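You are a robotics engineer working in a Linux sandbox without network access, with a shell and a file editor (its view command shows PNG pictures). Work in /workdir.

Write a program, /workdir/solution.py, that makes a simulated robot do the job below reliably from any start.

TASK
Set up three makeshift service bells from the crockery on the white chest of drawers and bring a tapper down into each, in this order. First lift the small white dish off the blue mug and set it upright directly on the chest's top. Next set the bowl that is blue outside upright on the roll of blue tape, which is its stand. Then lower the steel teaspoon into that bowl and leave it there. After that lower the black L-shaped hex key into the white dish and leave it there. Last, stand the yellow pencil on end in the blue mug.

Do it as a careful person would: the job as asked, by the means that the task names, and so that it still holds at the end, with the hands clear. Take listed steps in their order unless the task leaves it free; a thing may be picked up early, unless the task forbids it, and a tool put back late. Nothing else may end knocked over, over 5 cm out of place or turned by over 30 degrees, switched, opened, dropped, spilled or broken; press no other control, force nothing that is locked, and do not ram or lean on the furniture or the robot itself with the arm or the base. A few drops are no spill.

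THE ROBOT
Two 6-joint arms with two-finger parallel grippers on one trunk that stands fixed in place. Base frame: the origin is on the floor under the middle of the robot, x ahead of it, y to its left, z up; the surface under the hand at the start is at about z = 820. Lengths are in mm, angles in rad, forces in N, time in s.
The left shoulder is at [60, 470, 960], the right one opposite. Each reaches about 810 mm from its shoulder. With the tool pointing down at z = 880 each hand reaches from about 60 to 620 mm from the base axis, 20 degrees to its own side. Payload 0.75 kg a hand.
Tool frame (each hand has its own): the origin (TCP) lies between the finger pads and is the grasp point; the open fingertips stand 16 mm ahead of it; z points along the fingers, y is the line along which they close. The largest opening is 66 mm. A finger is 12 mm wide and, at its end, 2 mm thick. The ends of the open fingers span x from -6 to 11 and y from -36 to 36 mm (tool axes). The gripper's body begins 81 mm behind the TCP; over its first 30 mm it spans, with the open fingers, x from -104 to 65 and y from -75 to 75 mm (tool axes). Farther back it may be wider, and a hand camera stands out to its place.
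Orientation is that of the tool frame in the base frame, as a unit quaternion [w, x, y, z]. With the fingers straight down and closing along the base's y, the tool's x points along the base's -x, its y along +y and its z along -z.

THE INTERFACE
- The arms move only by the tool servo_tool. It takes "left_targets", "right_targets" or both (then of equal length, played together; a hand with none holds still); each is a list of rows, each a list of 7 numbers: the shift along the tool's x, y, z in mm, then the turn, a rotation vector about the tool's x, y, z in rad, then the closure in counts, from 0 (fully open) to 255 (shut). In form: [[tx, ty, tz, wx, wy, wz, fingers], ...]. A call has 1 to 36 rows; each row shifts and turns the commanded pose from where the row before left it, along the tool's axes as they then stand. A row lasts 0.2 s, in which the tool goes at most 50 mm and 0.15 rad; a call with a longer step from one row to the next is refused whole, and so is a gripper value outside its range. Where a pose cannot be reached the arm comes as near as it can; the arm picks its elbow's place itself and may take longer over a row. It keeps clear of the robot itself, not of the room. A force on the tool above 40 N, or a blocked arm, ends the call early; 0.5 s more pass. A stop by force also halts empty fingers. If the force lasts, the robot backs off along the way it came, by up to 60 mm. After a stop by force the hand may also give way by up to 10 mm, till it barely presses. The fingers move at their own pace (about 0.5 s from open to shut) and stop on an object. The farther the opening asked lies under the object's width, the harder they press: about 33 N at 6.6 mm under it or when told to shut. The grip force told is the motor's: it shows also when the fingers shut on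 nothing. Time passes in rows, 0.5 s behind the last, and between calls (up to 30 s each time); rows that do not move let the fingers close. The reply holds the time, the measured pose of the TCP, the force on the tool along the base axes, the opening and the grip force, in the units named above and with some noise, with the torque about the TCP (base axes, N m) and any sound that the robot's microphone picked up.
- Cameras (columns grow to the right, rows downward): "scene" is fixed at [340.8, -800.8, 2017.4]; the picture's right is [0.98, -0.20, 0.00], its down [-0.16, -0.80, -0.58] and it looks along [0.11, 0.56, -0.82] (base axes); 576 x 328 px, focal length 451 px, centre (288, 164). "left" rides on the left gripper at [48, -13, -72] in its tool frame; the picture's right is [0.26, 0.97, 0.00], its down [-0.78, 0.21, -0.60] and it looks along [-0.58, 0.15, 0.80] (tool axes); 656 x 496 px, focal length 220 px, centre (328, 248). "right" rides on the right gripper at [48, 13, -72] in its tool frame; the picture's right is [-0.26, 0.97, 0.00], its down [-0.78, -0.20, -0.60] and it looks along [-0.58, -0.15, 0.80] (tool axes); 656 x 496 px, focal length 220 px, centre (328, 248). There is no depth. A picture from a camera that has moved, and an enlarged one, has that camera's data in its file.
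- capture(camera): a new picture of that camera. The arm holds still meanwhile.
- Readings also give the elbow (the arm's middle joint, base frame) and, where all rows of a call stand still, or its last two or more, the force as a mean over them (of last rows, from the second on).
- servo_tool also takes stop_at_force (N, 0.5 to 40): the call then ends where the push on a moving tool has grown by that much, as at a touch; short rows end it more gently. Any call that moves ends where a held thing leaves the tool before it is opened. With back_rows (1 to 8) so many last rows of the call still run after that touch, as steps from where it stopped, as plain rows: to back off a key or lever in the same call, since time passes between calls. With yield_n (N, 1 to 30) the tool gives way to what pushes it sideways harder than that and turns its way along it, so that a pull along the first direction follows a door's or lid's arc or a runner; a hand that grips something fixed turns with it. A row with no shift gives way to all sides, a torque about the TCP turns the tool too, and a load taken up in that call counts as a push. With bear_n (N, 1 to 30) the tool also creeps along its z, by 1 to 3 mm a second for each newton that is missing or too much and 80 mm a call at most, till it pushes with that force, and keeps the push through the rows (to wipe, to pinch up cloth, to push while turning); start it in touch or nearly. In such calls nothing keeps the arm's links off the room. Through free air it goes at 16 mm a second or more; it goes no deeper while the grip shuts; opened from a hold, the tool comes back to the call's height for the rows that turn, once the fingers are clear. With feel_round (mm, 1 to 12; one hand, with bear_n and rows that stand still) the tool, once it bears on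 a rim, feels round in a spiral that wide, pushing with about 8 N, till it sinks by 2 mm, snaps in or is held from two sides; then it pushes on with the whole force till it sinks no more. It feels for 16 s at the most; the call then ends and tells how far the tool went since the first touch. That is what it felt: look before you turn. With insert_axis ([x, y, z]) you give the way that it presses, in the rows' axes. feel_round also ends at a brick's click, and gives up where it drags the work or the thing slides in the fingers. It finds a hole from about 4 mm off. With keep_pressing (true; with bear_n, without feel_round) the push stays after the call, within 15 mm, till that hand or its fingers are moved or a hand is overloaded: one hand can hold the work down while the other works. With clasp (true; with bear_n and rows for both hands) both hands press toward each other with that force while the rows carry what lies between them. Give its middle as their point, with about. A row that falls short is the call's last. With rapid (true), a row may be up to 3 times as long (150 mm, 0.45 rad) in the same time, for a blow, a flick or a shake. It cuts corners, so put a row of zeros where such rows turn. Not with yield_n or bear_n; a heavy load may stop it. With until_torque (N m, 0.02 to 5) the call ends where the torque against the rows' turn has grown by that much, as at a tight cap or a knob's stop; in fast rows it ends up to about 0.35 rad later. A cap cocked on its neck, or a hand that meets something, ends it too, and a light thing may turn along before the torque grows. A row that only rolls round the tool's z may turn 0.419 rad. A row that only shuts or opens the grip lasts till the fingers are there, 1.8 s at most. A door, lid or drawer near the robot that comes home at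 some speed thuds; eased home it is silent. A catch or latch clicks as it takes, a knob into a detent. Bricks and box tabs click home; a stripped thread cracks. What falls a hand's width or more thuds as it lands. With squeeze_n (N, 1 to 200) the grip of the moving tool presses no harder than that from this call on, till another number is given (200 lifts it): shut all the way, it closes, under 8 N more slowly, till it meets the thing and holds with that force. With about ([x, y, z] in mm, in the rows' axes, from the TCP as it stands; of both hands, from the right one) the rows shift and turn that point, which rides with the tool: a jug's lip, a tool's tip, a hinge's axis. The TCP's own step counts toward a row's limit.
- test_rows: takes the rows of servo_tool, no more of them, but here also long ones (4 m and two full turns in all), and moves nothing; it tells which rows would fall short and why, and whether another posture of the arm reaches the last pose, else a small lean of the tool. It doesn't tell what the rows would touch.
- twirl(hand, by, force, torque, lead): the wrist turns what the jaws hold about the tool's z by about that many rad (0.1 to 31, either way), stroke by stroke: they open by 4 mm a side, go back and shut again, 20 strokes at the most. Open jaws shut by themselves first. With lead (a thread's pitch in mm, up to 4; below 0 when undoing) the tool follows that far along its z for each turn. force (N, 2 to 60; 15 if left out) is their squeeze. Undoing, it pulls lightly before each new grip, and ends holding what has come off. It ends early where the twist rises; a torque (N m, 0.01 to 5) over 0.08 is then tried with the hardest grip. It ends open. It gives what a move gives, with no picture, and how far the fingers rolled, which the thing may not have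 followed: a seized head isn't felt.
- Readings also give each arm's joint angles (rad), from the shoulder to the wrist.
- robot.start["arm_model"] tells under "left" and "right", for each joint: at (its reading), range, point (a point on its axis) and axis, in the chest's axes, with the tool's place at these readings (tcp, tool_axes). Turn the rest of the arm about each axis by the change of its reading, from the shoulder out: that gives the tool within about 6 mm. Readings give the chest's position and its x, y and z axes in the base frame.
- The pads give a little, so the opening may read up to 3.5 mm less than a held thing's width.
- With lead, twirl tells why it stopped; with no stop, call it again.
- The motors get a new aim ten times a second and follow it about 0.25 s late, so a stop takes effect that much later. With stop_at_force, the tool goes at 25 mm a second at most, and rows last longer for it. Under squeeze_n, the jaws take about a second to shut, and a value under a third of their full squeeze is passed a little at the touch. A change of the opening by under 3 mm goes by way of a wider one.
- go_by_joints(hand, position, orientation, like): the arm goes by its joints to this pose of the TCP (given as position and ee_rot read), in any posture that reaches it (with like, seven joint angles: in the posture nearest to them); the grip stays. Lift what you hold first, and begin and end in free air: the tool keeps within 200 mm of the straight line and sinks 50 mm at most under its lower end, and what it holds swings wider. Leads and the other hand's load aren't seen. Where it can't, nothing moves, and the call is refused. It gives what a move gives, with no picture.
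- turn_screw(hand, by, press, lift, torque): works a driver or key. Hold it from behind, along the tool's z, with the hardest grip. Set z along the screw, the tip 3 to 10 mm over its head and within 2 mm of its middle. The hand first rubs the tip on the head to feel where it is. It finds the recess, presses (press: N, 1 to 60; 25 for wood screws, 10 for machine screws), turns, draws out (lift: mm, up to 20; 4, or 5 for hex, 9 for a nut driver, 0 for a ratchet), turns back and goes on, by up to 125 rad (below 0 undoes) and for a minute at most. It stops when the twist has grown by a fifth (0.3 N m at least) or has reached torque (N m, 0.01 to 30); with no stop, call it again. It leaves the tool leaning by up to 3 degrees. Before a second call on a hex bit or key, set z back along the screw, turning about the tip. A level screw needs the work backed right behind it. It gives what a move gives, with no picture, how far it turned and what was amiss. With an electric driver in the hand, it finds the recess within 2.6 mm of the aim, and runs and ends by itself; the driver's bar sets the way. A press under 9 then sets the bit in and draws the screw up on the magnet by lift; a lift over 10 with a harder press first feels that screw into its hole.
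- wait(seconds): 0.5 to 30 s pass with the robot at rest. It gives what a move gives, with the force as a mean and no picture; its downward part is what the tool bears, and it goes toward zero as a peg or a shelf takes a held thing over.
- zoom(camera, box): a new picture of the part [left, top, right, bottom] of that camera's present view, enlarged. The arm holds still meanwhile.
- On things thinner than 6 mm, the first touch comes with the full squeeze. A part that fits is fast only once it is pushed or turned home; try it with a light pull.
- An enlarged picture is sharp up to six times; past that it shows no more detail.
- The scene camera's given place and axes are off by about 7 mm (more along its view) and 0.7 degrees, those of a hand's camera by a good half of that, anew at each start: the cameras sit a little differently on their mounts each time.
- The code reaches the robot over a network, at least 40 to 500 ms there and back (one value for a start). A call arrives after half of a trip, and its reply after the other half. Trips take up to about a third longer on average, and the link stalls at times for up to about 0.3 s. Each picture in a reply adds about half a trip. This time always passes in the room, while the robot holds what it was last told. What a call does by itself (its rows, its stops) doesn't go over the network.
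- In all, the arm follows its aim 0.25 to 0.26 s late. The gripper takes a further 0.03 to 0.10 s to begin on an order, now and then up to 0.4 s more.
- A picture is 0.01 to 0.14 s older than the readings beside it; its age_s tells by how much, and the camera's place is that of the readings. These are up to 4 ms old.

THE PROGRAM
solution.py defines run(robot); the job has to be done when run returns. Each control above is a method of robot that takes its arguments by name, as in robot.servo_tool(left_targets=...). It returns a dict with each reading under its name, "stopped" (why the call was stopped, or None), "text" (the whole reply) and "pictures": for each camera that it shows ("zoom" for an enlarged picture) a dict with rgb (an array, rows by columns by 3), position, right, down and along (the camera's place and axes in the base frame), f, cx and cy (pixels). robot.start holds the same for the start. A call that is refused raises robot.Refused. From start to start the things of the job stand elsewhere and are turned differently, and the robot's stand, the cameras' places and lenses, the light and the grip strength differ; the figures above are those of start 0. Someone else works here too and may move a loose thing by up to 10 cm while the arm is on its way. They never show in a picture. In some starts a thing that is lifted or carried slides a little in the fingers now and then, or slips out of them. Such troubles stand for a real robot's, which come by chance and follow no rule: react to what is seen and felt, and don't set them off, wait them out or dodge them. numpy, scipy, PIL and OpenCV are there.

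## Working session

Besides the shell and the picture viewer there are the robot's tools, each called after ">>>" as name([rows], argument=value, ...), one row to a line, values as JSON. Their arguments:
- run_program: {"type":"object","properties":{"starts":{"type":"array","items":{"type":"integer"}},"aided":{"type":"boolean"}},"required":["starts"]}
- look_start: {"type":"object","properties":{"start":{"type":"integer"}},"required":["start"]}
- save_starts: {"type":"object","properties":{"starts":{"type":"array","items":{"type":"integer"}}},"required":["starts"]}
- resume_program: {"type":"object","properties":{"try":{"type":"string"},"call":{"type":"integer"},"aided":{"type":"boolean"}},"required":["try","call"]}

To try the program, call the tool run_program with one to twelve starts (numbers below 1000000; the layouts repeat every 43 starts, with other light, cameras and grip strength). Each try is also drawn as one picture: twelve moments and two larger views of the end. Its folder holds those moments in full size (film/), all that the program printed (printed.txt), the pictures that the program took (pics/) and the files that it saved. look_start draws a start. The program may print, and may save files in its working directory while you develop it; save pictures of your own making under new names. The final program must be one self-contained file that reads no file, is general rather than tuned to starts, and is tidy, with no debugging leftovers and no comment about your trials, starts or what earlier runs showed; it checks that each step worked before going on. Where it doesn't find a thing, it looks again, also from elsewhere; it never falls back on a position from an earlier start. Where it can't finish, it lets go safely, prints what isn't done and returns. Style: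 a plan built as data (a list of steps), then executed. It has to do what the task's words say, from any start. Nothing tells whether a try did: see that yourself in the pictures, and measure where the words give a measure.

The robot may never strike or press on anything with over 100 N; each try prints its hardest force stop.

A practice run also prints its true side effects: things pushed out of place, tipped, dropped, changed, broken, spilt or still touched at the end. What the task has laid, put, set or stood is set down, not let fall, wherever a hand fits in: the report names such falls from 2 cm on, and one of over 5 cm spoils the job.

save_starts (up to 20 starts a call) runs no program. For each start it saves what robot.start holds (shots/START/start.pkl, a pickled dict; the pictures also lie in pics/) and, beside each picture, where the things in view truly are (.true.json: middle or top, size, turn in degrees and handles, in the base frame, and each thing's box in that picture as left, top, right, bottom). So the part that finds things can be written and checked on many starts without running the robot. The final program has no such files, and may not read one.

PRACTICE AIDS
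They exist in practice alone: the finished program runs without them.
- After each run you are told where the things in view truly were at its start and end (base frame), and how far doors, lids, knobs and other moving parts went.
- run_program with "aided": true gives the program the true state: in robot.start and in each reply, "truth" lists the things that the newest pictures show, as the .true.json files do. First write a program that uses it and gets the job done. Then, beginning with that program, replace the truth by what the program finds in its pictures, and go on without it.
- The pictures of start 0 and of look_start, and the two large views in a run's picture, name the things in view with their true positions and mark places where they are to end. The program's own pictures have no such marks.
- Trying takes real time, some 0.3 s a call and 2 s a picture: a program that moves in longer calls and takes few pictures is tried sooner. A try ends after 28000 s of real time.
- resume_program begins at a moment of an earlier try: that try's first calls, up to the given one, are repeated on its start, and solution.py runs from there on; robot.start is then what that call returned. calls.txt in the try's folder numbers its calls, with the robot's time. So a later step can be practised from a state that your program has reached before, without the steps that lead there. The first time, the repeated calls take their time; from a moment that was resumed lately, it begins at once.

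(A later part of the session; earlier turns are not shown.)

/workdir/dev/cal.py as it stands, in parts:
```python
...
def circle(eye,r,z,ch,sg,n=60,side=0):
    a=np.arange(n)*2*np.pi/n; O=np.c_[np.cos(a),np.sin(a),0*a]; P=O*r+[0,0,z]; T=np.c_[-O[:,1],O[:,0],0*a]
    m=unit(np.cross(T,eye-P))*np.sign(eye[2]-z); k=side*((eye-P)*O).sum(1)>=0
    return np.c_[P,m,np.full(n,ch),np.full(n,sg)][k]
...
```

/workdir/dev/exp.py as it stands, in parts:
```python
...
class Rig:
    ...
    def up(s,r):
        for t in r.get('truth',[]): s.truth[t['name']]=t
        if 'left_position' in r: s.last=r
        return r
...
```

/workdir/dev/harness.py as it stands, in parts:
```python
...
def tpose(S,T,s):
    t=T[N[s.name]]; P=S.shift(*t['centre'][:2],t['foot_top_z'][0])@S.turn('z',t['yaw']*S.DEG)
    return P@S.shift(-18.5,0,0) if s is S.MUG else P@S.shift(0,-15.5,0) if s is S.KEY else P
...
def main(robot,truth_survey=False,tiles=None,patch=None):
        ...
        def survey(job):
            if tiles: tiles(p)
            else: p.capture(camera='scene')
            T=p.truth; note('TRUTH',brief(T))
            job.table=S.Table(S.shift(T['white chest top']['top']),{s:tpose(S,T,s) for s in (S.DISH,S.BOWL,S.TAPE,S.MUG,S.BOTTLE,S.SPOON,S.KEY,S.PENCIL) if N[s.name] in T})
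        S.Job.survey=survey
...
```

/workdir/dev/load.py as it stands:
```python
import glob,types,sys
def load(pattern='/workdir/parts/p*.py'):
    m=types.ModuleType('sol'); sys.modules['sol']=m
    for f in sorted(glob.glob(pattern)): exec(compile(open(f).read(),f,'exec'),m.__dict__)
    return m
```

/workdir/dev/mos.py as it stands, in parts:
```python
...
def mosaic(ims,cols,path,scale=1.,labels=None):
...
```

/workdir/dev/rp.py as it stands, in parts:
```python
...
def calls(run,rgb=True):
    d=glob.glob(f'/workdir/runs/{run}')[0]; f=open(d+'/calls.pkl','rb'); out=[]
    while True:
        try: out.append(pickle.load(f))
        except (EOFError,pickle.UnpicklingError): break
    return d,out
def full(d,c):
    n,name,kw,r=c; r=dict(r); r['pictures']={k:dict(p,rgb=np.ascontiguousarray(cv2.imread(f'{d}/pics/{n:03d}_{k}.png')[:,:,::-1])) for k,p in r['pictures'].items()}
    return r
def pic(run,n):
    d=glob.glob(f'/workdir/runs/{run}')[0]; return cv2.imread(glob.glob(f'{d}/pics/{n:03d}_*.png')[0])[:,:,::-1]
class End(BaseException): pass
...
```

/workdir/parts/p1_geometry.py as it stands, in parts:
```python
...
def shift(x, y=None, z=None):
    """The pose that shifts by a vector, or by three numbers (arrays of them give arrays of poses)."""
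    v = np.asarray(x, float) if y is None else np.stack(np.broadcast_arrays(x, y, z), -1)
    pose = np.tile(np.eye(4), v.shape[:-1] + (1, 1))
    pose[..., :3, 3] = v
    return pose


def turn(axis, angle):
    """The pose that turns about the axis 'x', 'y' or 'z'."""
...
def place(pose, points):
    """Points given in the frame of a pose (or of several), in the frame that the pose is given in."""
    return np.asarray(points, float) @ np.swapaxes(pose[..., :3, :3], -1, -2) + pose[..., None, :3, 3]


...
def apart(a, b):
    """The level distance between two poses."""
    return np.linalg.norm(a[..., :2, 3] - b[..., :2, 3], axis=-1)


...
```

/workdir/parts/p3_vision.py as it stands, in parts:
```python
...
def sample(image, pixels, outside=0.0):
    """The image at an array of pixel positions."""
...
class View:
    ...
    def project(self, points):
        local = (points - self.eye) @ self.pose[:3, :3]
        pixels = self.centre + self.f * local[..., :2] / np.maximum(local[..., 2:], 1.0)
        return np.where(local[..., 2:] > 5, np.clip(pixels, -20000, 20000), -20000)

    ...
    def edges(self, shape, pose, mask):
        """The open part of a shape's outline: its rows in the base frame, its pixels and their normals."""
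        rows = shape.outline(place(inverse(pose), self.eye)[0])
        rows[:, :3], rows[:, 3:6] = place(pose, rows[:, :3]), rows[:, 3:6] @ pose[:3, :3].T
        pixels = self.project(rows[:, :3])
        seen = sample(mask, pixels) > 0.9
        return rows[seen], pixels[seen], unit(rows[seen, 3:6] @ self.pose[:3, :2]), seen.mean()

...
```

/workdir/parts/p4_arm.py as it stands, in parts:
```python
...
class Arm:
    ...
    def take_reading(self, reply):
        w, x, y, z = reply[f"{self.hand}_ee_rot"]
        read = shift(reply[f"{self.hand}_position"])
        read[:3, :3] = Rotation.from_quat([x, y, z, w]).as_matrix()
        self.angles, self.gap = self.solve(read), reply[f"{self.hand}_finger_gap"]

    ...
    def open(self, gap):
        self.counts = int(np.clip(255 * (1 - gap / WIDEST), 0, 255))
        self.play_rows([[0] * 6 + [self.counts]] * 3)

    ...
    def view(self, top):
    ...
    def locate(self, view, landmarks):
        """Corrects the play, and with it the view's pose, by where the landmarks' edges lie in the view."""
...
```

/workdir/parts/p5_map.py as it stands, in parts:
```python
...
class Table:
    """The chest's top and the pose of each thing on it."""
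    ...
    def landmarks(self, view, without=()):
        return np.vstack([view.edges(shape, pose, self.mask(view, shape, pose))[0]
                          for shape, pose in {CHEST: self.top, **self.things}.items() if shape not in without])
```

View /workdir/out/m.png

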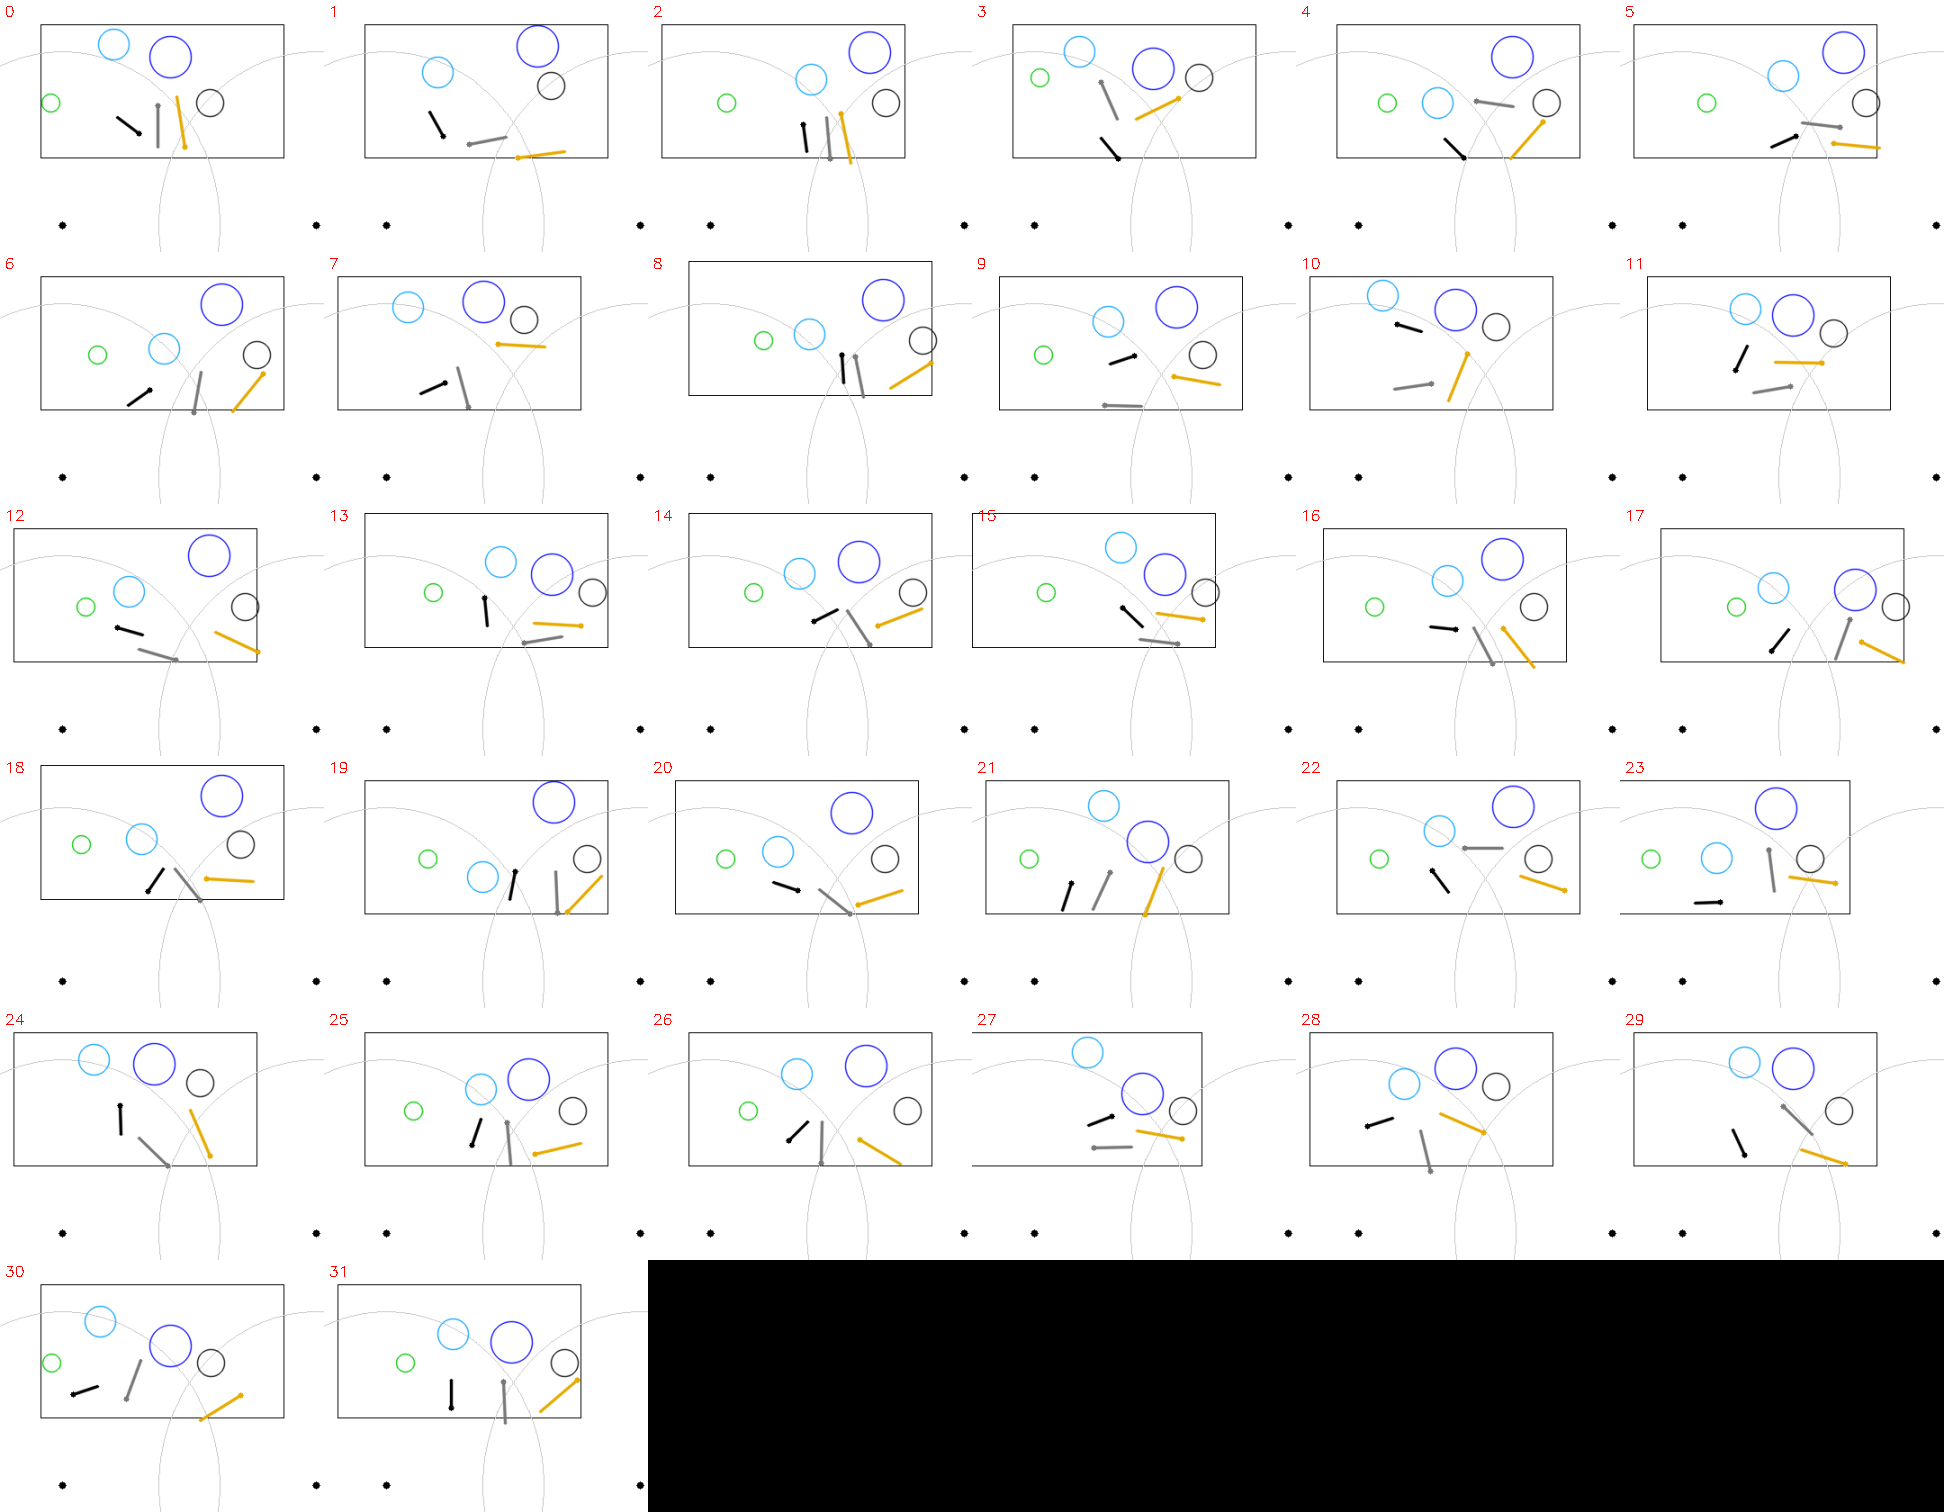

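```bash
cd /workdir; ls runs/008_start0/pics | grep png | head -24 | tr '\n' ' '; head -16 runs/008_start0/calls.txt | tr '\n' ';'
```

```text
000_left.png 000_right.png 000_scene.png 004_scene.png 005_zoom.png 006_zoom.png 007_zoom.png 011_right.png 014_right.png 016_right.png 025_right.png 028_right.png 030_right.png 047_scene.png 048_zoom.png 049_zoom.png 050_zoom.png 053_left.png 057_left.png 062_scene.png 063_zoom.png 064_zoom.png 065_zoom.png 069_left.png 1 3.6 s servo_tool;2 6.7 s servo_tool;3 6.9 s capture;4 7.2 s zoom;5 7.5 s zoom;6 7.8 s zoom;7 16.3 s servo_tool;8 18.8 s servo_tool;9 19.0 s capture;10 24.4 s servo_tool;11 24.6 s capture;12 27.2 s servo_tool;13 27.4 s capture;14 29.5 s servo_tool;15 30.8 s servo_tool;16 32.1 s servo_tool;
```

```bash
cd /workdir; python3 - <<'E'
s=open('dev/rp.py').read()
s=s.replace('''    return d,out
''','''    files=sorted(glob.glob(d+'/pics/*.png'),key=lambda f:(int(os.path.basename(f).split('_')[0]),f)); k=0
    for c in out:
        for cam in sorted(c[3]['pictures']):
            if k<len(files): c[3]['pictures'][cam]['file']=files[k]; assert cam in files[k][-10:],(cam,files[k])
            k+=1
    return d,out
''').replace("f'{d}/pics/{n:03d}_{k}.png'","p['file']")
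s=s.replace('''    d=glob.glob(f'/workdir/runs/{run}')[0]; return cv2.imread(glob.glob(f'{d}/pics/{n:03d}_*.png')[0])[:,:,::-1]''','''    d,c=calls(run); return list(full(d,c[n])['pictures'].values())[0]['rgb']''')
open('dev/rp.py','w').write(s)
E
rm out/m.png; python3 - <<'E'
import sys; sys.path.insert(0,'dev'); from rp import *; from mos import *
ns=[11,13,46,88,104,134,150,153,181,195,198,200]
mosaic([pic('008_start0',n) for n in ns],3,'out/m.png',1,ns)
E
```

```text
(no output)
```

View /workdir/out/m.png

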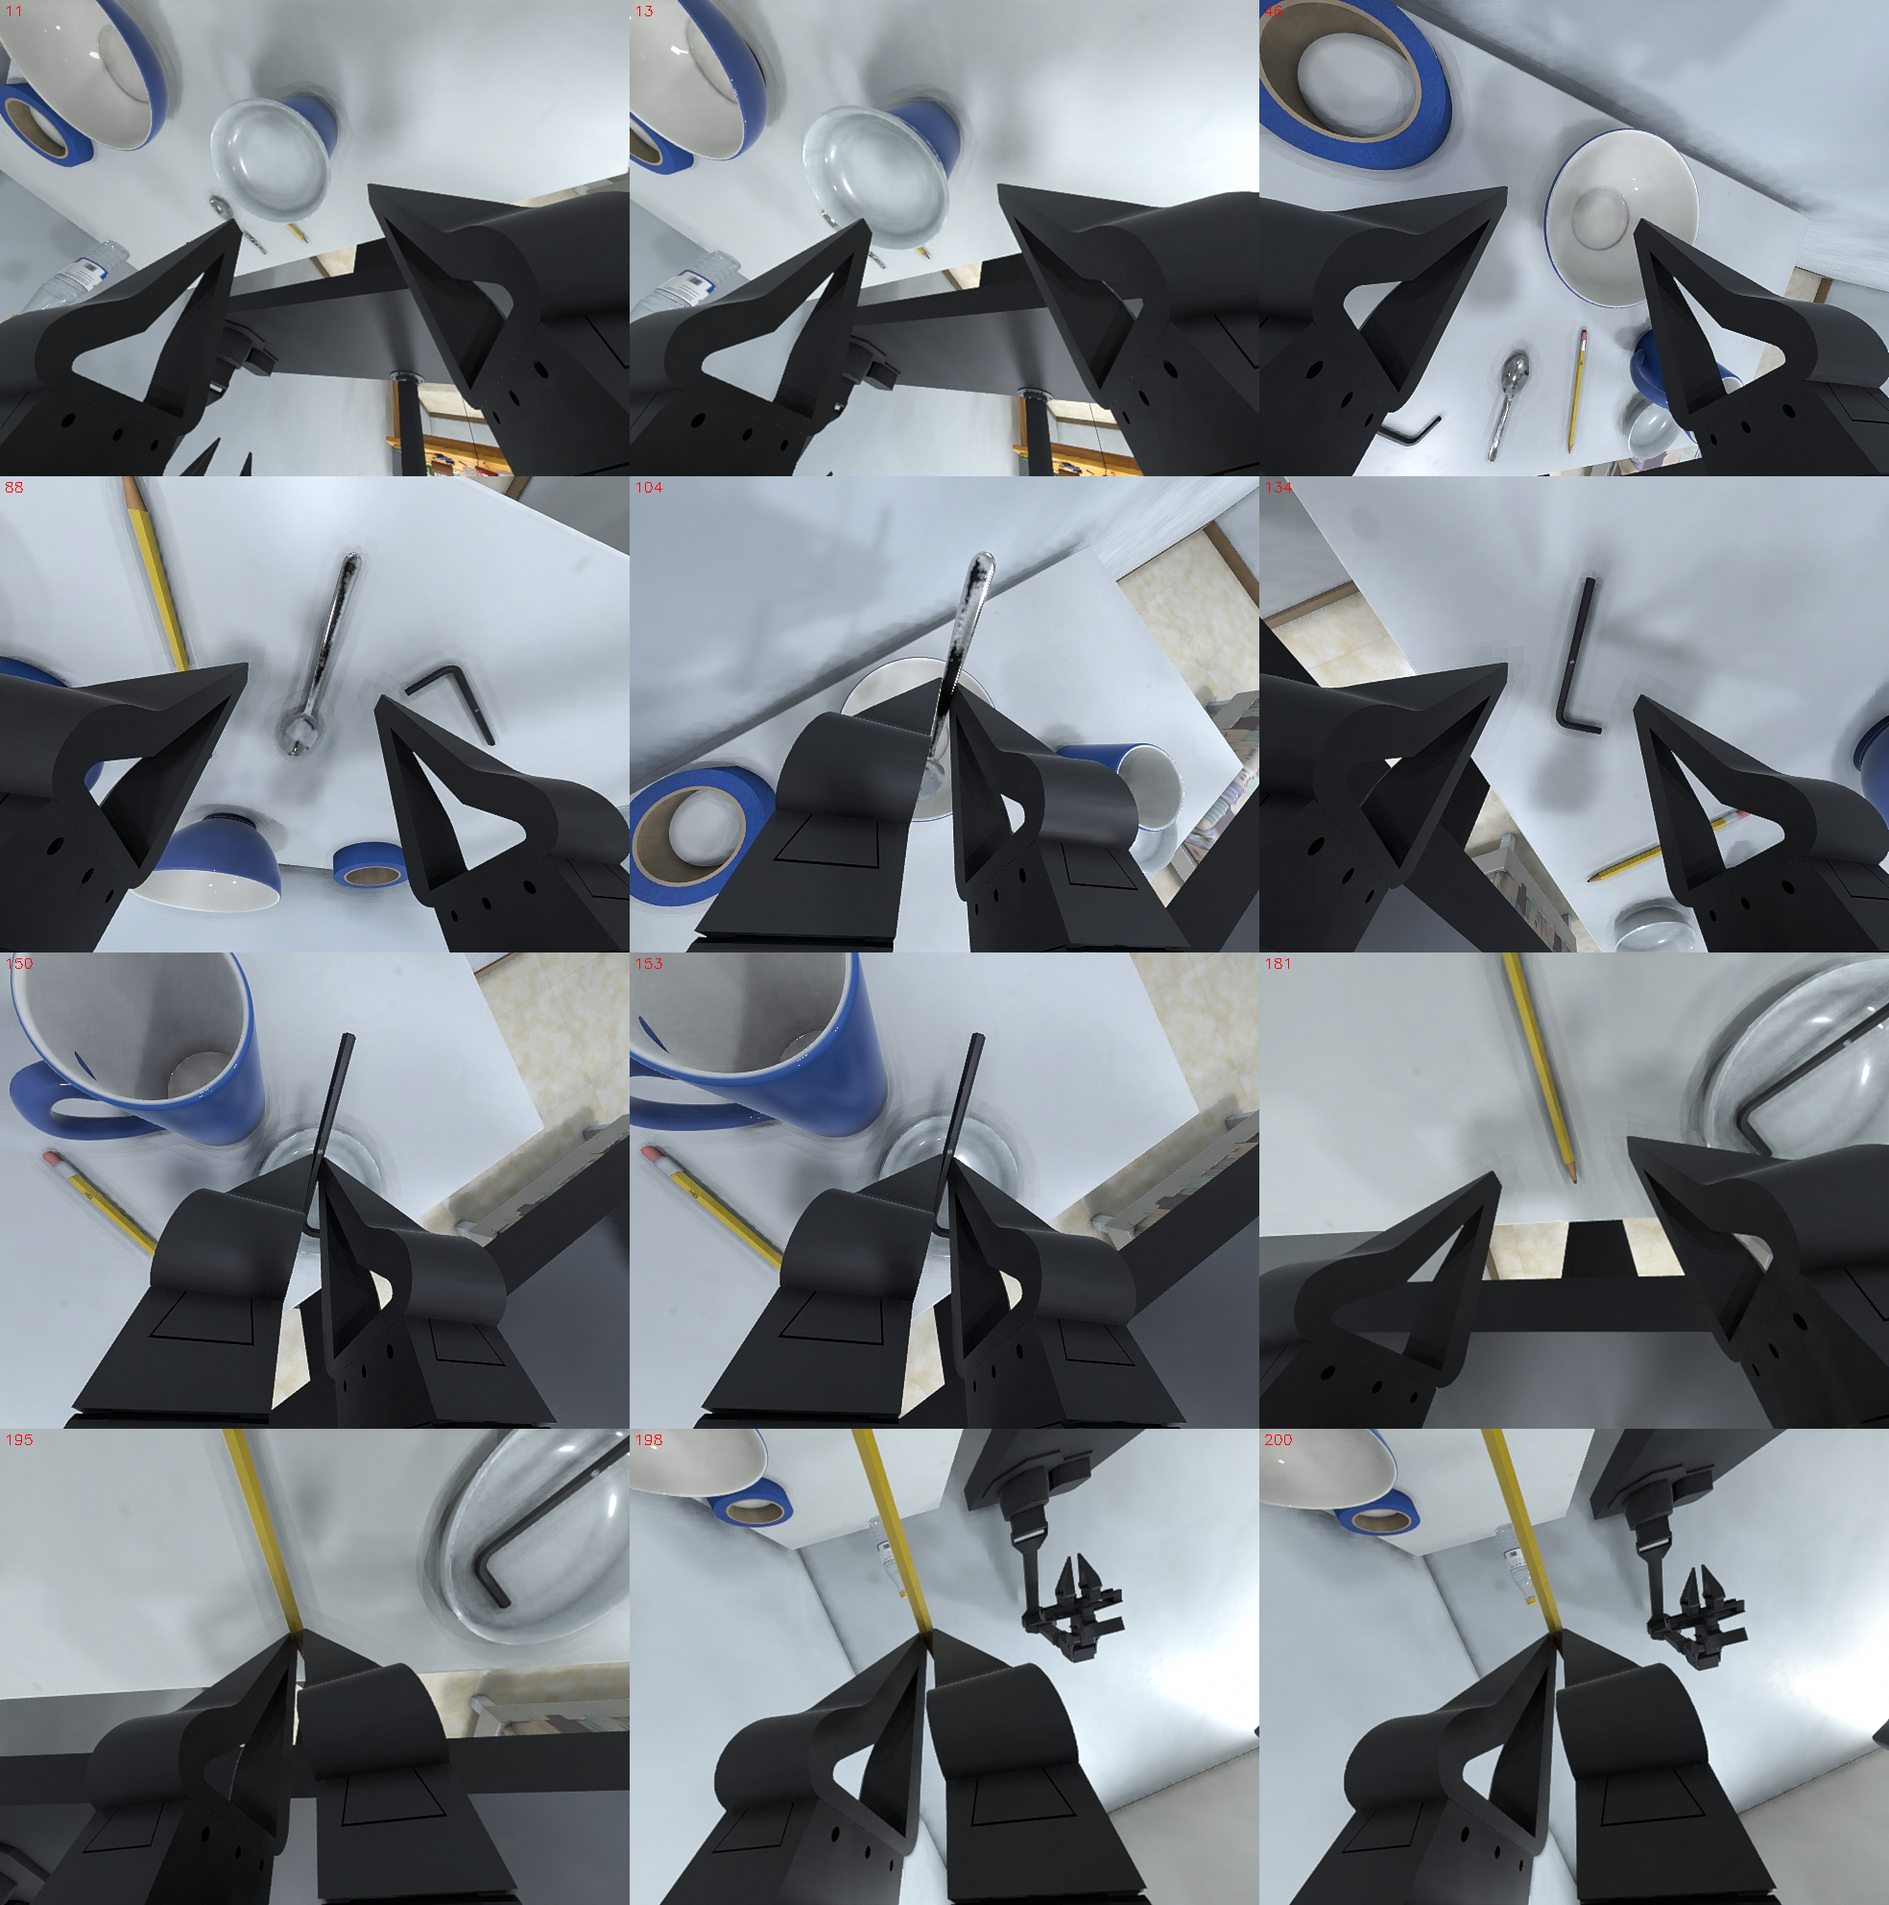

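```bash
cd /workdir; cat > dev/looks.py <<'E'
import sys,numpy as np,cv2
from load import load
S=sys.modules.get('sol') or load()
from rp import *; from harness import tpose,N; from mos import mosaic
S.note=lambda *a:None
np.set_printoptions(precision=1,suppress=True,linewidth=200)
ALL=(S.DISH,S.BOWL,S.TAPE,S.MUG,S.BOTTLE,S.SPOON,S.KEY,S.PENCIL)
class Fake: pass
def true_table(T): return S.Table(S.shift(T['white chest top']['top']),{s:tpose(S,T,s) for s in ALL if N[s.name] in T and T[N[s.name]]['tilt']<6})
def looks(run):
    d,C=calls(run); f=Fake(); f.start=full(d,C[0]); arms={h:S.Arm(f,h) for h in('left','right')}; T={}
    for c in C:
        n,name,kw,r=c
        for t in r.get('truth',[]): T[t['name']]=t
        if 'left_position' in r:
            for a in arms.values(): a.take_reading(r)
        if name=='capture' and kw['camera']!='scene':
            a=arms[kw['camera']]; f.capture=lambda camera:full(d,c); t=true_table(T); v=a.view(t.top)
            ok=a.locate(v,t.landmarks(v,[s for s in t.things if t.things[s][2,3]>825 and s is not S.DISH or s is S.PENCIL]))
            yield n,a,v,t,dict(T)
def ortho(v,P,xs,ys,z,k=4):
    X,Y=np.meshgrid(np.arange(*xs,1/k),np.arange(*ys,1/k)); pts=np.stack([X,Y,np.broadcast_to(z,X.shape)],-1) if not isinstance(z,str) else np.stack([X,0*X,-Y],-1)
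    uv=v.project(S.place(P,pts.reshape(-1,3))).reshape(*X.shape,2).astype(np.float32)
    im=cv2.remap(v.rgb,uv,None,cv2.INTER_CUBIC)
    for x in range(int(np.ceil(xs[0]/10))*10,xs[1],10): im[:(8 if x%50 else 20),int((x-xs[0])*k)]=(255,0,0)
    for y in range(int(np.ceil(ys[0]/10))*10,ys[1],10): im[int((y-ys[0])*k),:(8 if y%50 else 20)]=(255,0,0)
    return im
def draw(v,items,im=None,col=(255,0,0)):
    im=v.rgb.copy() if im is None else im
    for s,P in items:
        if P is None: continue
        for u in v.edges(s,P,v.open)[1]: cv2.circle(im,(int(u[0]*16),int(u[1]*16)),14,col,-1,cv2.LINE_AA,4)
    return im
E
cat > /tmp/a.py <<'E'
import sys; sys.path.insert(0,'dev'); from looks import *
P=[];M=[];SP=[]
for run in('008_start0','008_start1','008_start2','008_start3'):
  for n,a,v,t,T in looks(run):
    for s,L,ext in((S.PENCIL,P,86),(S.SPOON,SP,70)):
      if s in t.things and t.things[s][2,3]<822:
        p=t.things[s]; e=v.project(S.place(p,[(-ext,0,4),(0,0,4),(ext,0,4)])); d=np.linalg.norm(v.eye-p[:3,3])
        if (S.sample(v.open,e)>.9).sum()>=2 and d<215: L.append(ortho(v,p,(-100,100),(-18,18),4.))
    p=t.things[S.MUG]; d=np.linalg.norm(v.eye-p[:3,3]); e=v.project(S.place(p,[(0,0,0),(0,0,95)]))
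    if (S.sample(v.open,e)>.9).all() and S.apart(S.shift(v.eye),p)>150 and d<400:
        w=v.eye-p[:3,3]; M.append(ortho(v,S.shift(p[:3,3])@S.turn('z',np.arctan2(w[1],w[0])+np.pi/2),(-60,60),(-120,30),'v',3)); print(n,S.apart(S.shift(v.eye),p),w[2])
print(len(P),len(SP),len(M))
mosaic(P[:8]+SP[:6],2,'out/m.png'); mosaic(M[:10],5,'out/m2.png')
E
python3 /tmp/a.py 2>&1 | grep -v -i -e warn -e 'ret'
```

```text
12 6 0
Traceback (most recent call last):
  File "/tmp/a.py", line 13, in <module>
    mosaic(P[:8]+SP[:6],2,'out/m.png'); mosaic(M[:10],5,'out/m2.png')
                                        ~~~~~~^^^^^^^^^^^^^^^^^^^^^^^
  File "/workdir/dev/mos.py", line 3, in mosaic
    h=max(i.shape[0] for i in ims); w=max(i.shape[1] for i in ims); out=[]
ValueError: max() iterable argument is empty
```

View /workdir/out/m.png

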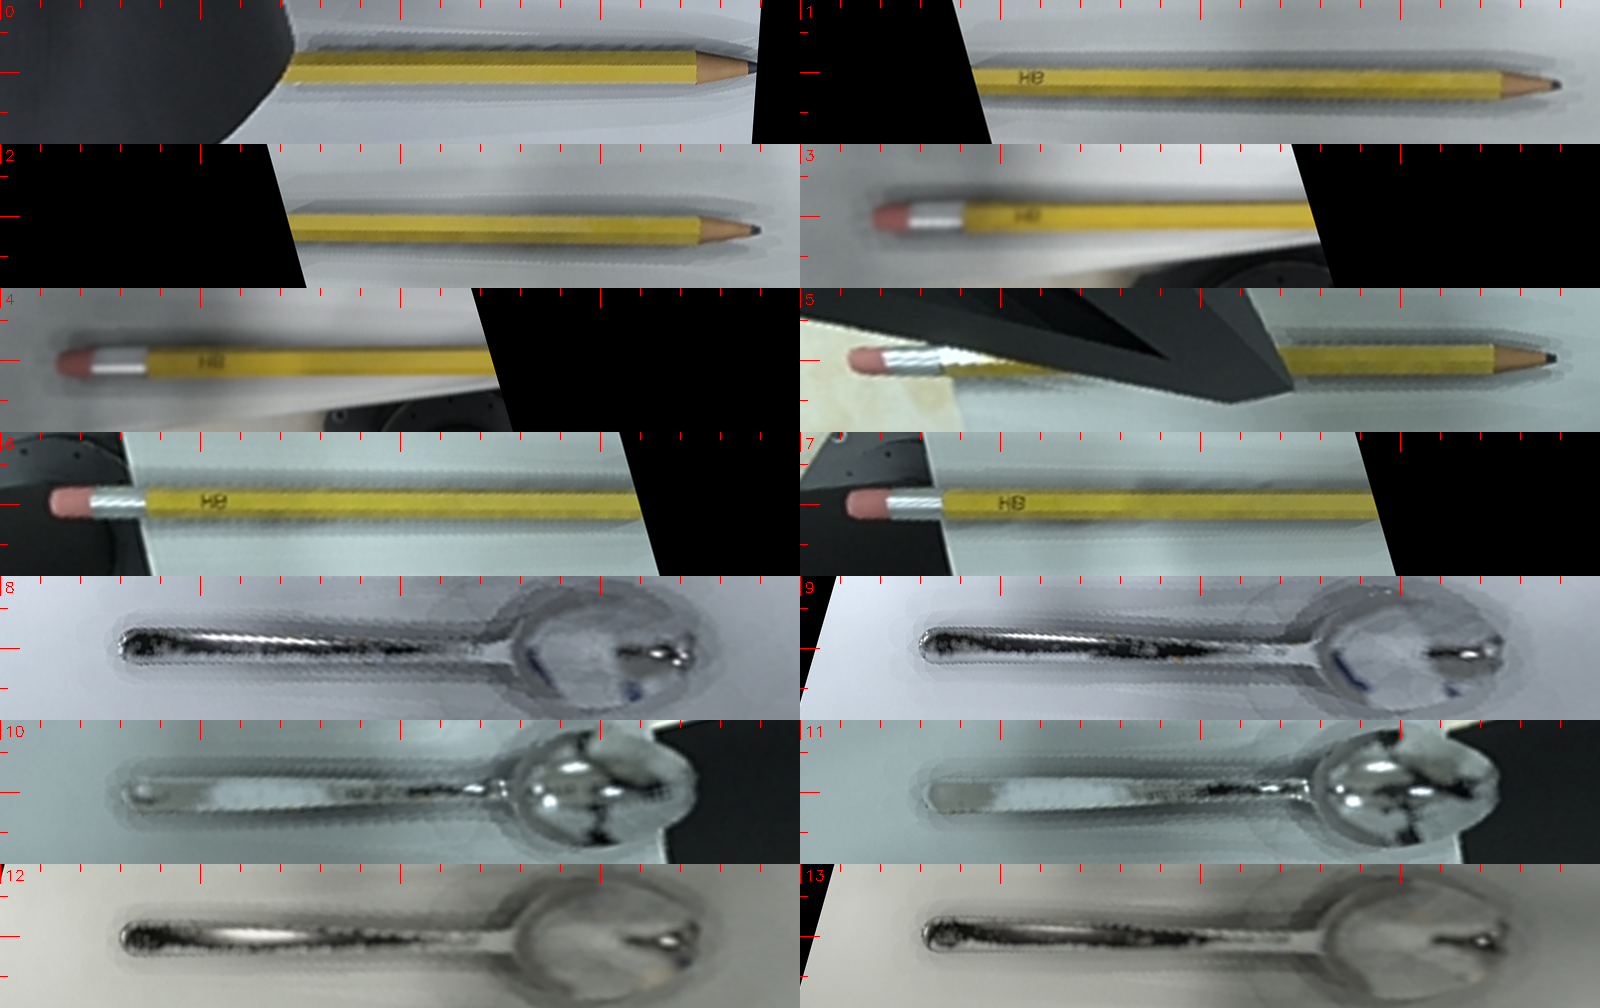

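View /workdir/out/m2.png

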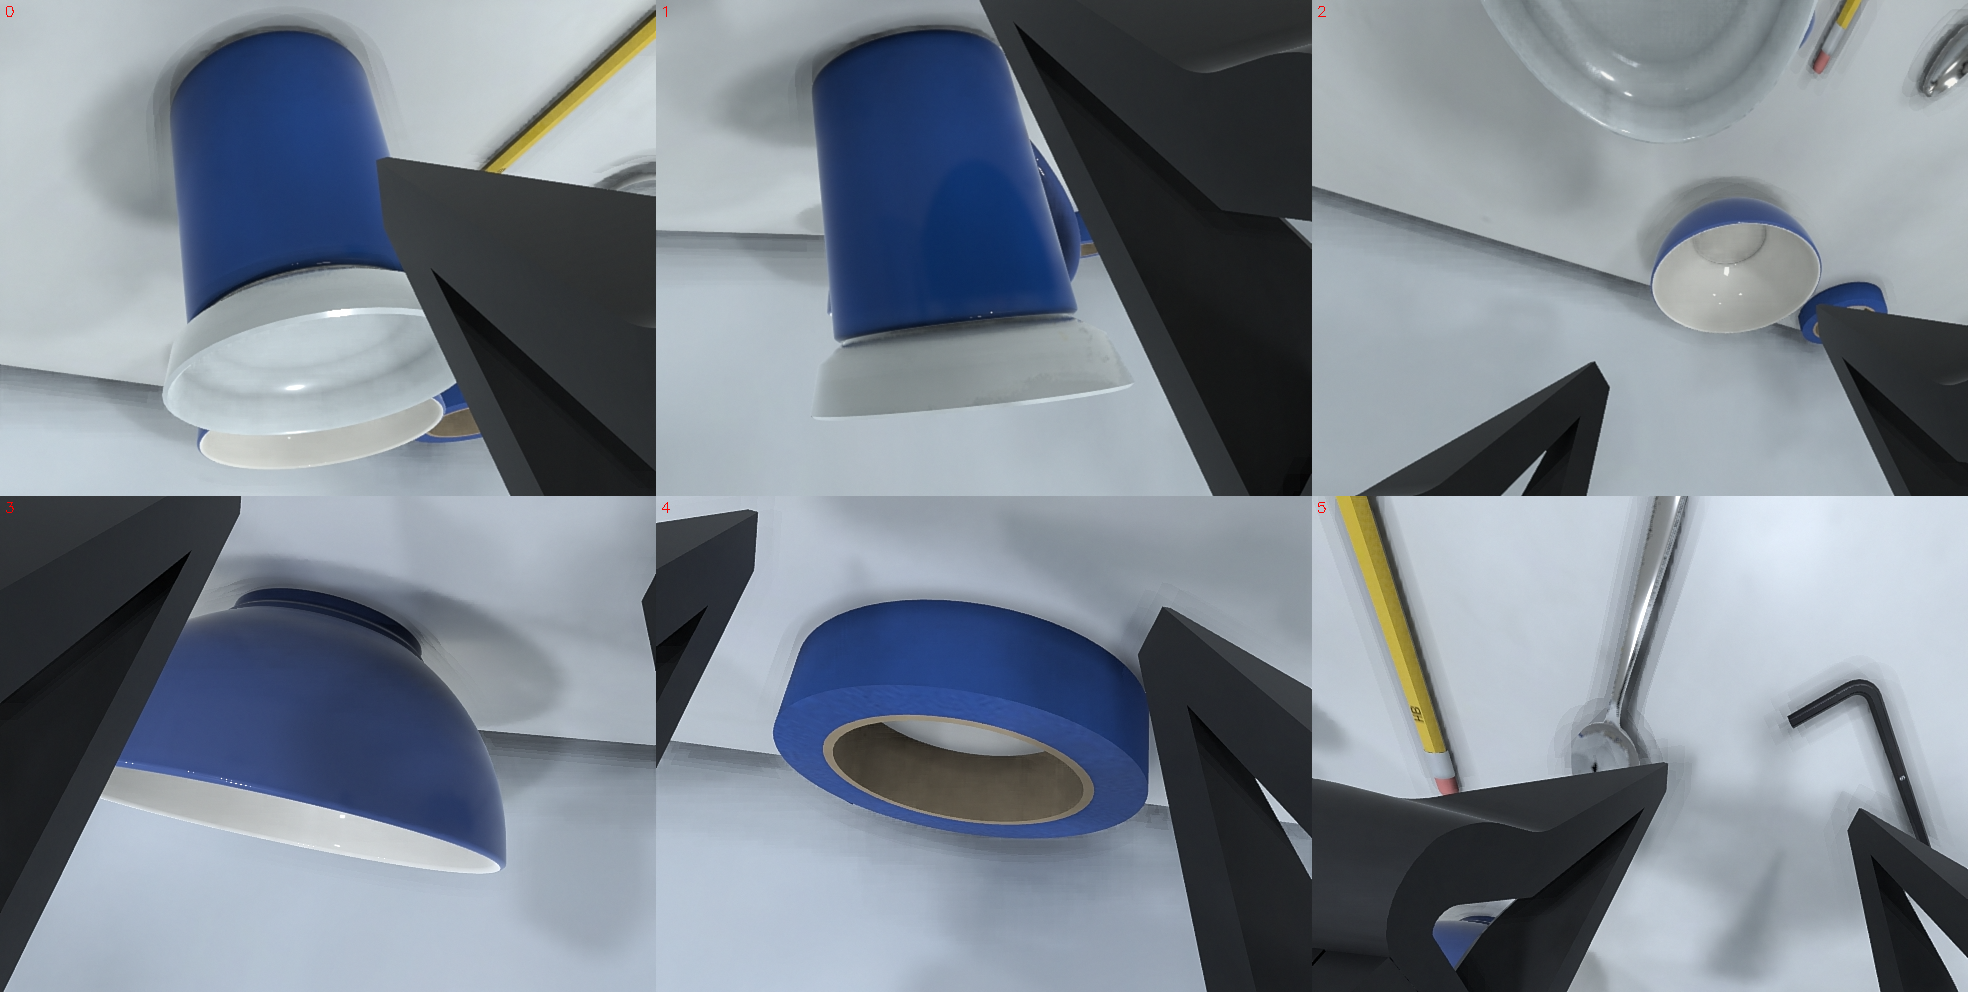

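```bash
cd /workdir; grep -A22 'MOVE pencil' runs/008_start3/notes.txt | grep -v TRUTH | cut -c1-150; grep -h -A3 'MOVE spoon' runs/008_start1/notes.txt | cut -c1-150 | head;  grep -h -B3 -A1 SETB runs/008_start[23]/notes.txt | grep -e find | cut -c1-150
```

```text
 198 MOVE pencil left 2.0 None tilt 0 
 201 locate True [ 0.5  0.3 -0.1 -1.9  2.1 -1.5] [8.3 2.2 3.5] 
 201 find pencil 0.91 0.79 0.94 [-1.3  2.1 -0.1 -0.  -0.  -0. ]  @ [452  12] z[820 828] y-66 t0
 203 locate True [ 0.5  0.4 -0.  -2.   2.  -1.5] [8.2 2.3 4. ] 
 203 find pencil 0.90 0.71 0.96 [ 0.9 -2.6 -0.2 -0.  -0.   0. ]  @ [452  12] z[820 828] y-66 t0
 215 touch [9.8 7.9 6.9 4.6 1.1 0.1 0.  0. ] 
 216 grasp [-0.5  1.1  0.1  0.2 -0.1 -0.3] 
 217 shut 6.1 [-0.8  0.8 -0.1  0.2  0.1 -0.3]  @ [451  12] z[820 828] y-66 t1
 219 locate True [ 0.5  0.3  0.  -2.   2.  -1.6] [8.3 2.  3.8] 
 219 load pencil 1.00 0.55 0.87 [-0.9  1.   8.7 -0.1 -8.2  0.9] gap 6.1  @ [452  13] z[853 865] y-66 t2
 222 locate False [ 0.5  0.3  0.  -2.   2.  -1.6] [8.3 2.  3.8] 
 222 load pencil 0.92 0.57 0.97 [ 0.3  0.1  1.2 -0.2 -1.4 -0.1] gap 6.1  @ [ 528 -117] z[ 962 1133] y157 t82
 222 find mug 0.00 0.00 0.00 [0. 0. 0. 0. 0. 0.]  @ [ 528 -117] z[ 962 1133] y157 t82
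 225 locate False [ 0.5  0.3  0.  -2.   2.  -1.6] [8.3 2.  3.8] 
 225 load pencil 0.96 0.57 0.97 [-0.  -0.  -0.1  0.1  0.2  0.2] gap 6.1  @ [ 532 -120] z[ 949 1120] y155 t81
 243 no touch [  9.9  -0.3  -0.4  -3.2  -3.1  -3.7  -7.2 -11.1 -11.4 -11.7 -19.9 -24.3 -24.6] 
 243 release [  0.6   0.4 -24.6   0.3   0.2  -0.3]  @ [ 529 -129] z[819 977] y151 t65
 250 END cpu 27 
  44 find bowl 1.00 0.74 0.13 [ 0.1 -0.   0.2  0.  -0.   0. ]  @ [ 640 -123] z[820 888] y-162 t0
  53 find bowl 1.00 0.74 0.10 [ 0.2 -0.   0.1  0.  -0.  -0. ]  @ [ 640 -123] z[820 888] y-162 t0
  62 find bowl 1.00 0.73 0.13 [ 0.2 -0.1  0.1  0.1 -0.  -0. ]  @ [ 640 -123] z[820 888] y-162 t0
  71 find bowl 1.00 0.73 0.11 [ 0.1 -0.   0.1  0.  -0.  -0. ]  @ [ 640 -123] z[820 888] y-162 t0
  56 find bowl 1.00 0.82 0.06 [ 0.4 -0.2  1.4 -0.2 -0.   0. ]  @ [585  27] z[820 888] y177 t0
  66 find bowl 1.00 0.81 0.07 [ 0.4 -0.1  1.4 -0.2 -0.   0. ]  @ [585  27] z[820 888] y177 t0
  76 find bowl 1.00 0.81 0.06 [ 0.5 -0.2  1.5 -0.2 -0.  -0. ]  @ [585  27] z[820 888] y177 t0
  86 find bowl 1.00 0.82 0.07 [ 0.7 -0.2  1.4 -0.2 -0.   0. ]  @ [585  27] z[820 888] y177 t0
 147 find hex key 0.93 1.00 0.94 [ 0.1 -0.   0.1 -0.   0.  -0.3]  @ [319 190] z[820 825] y-138 t0
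 149 find hex key 0.14 1.00 0.04 [-6.5  5.2 -0.1  0.  -0.  -4.8]  @ [349 139] z[820 825] y-141 t0
```

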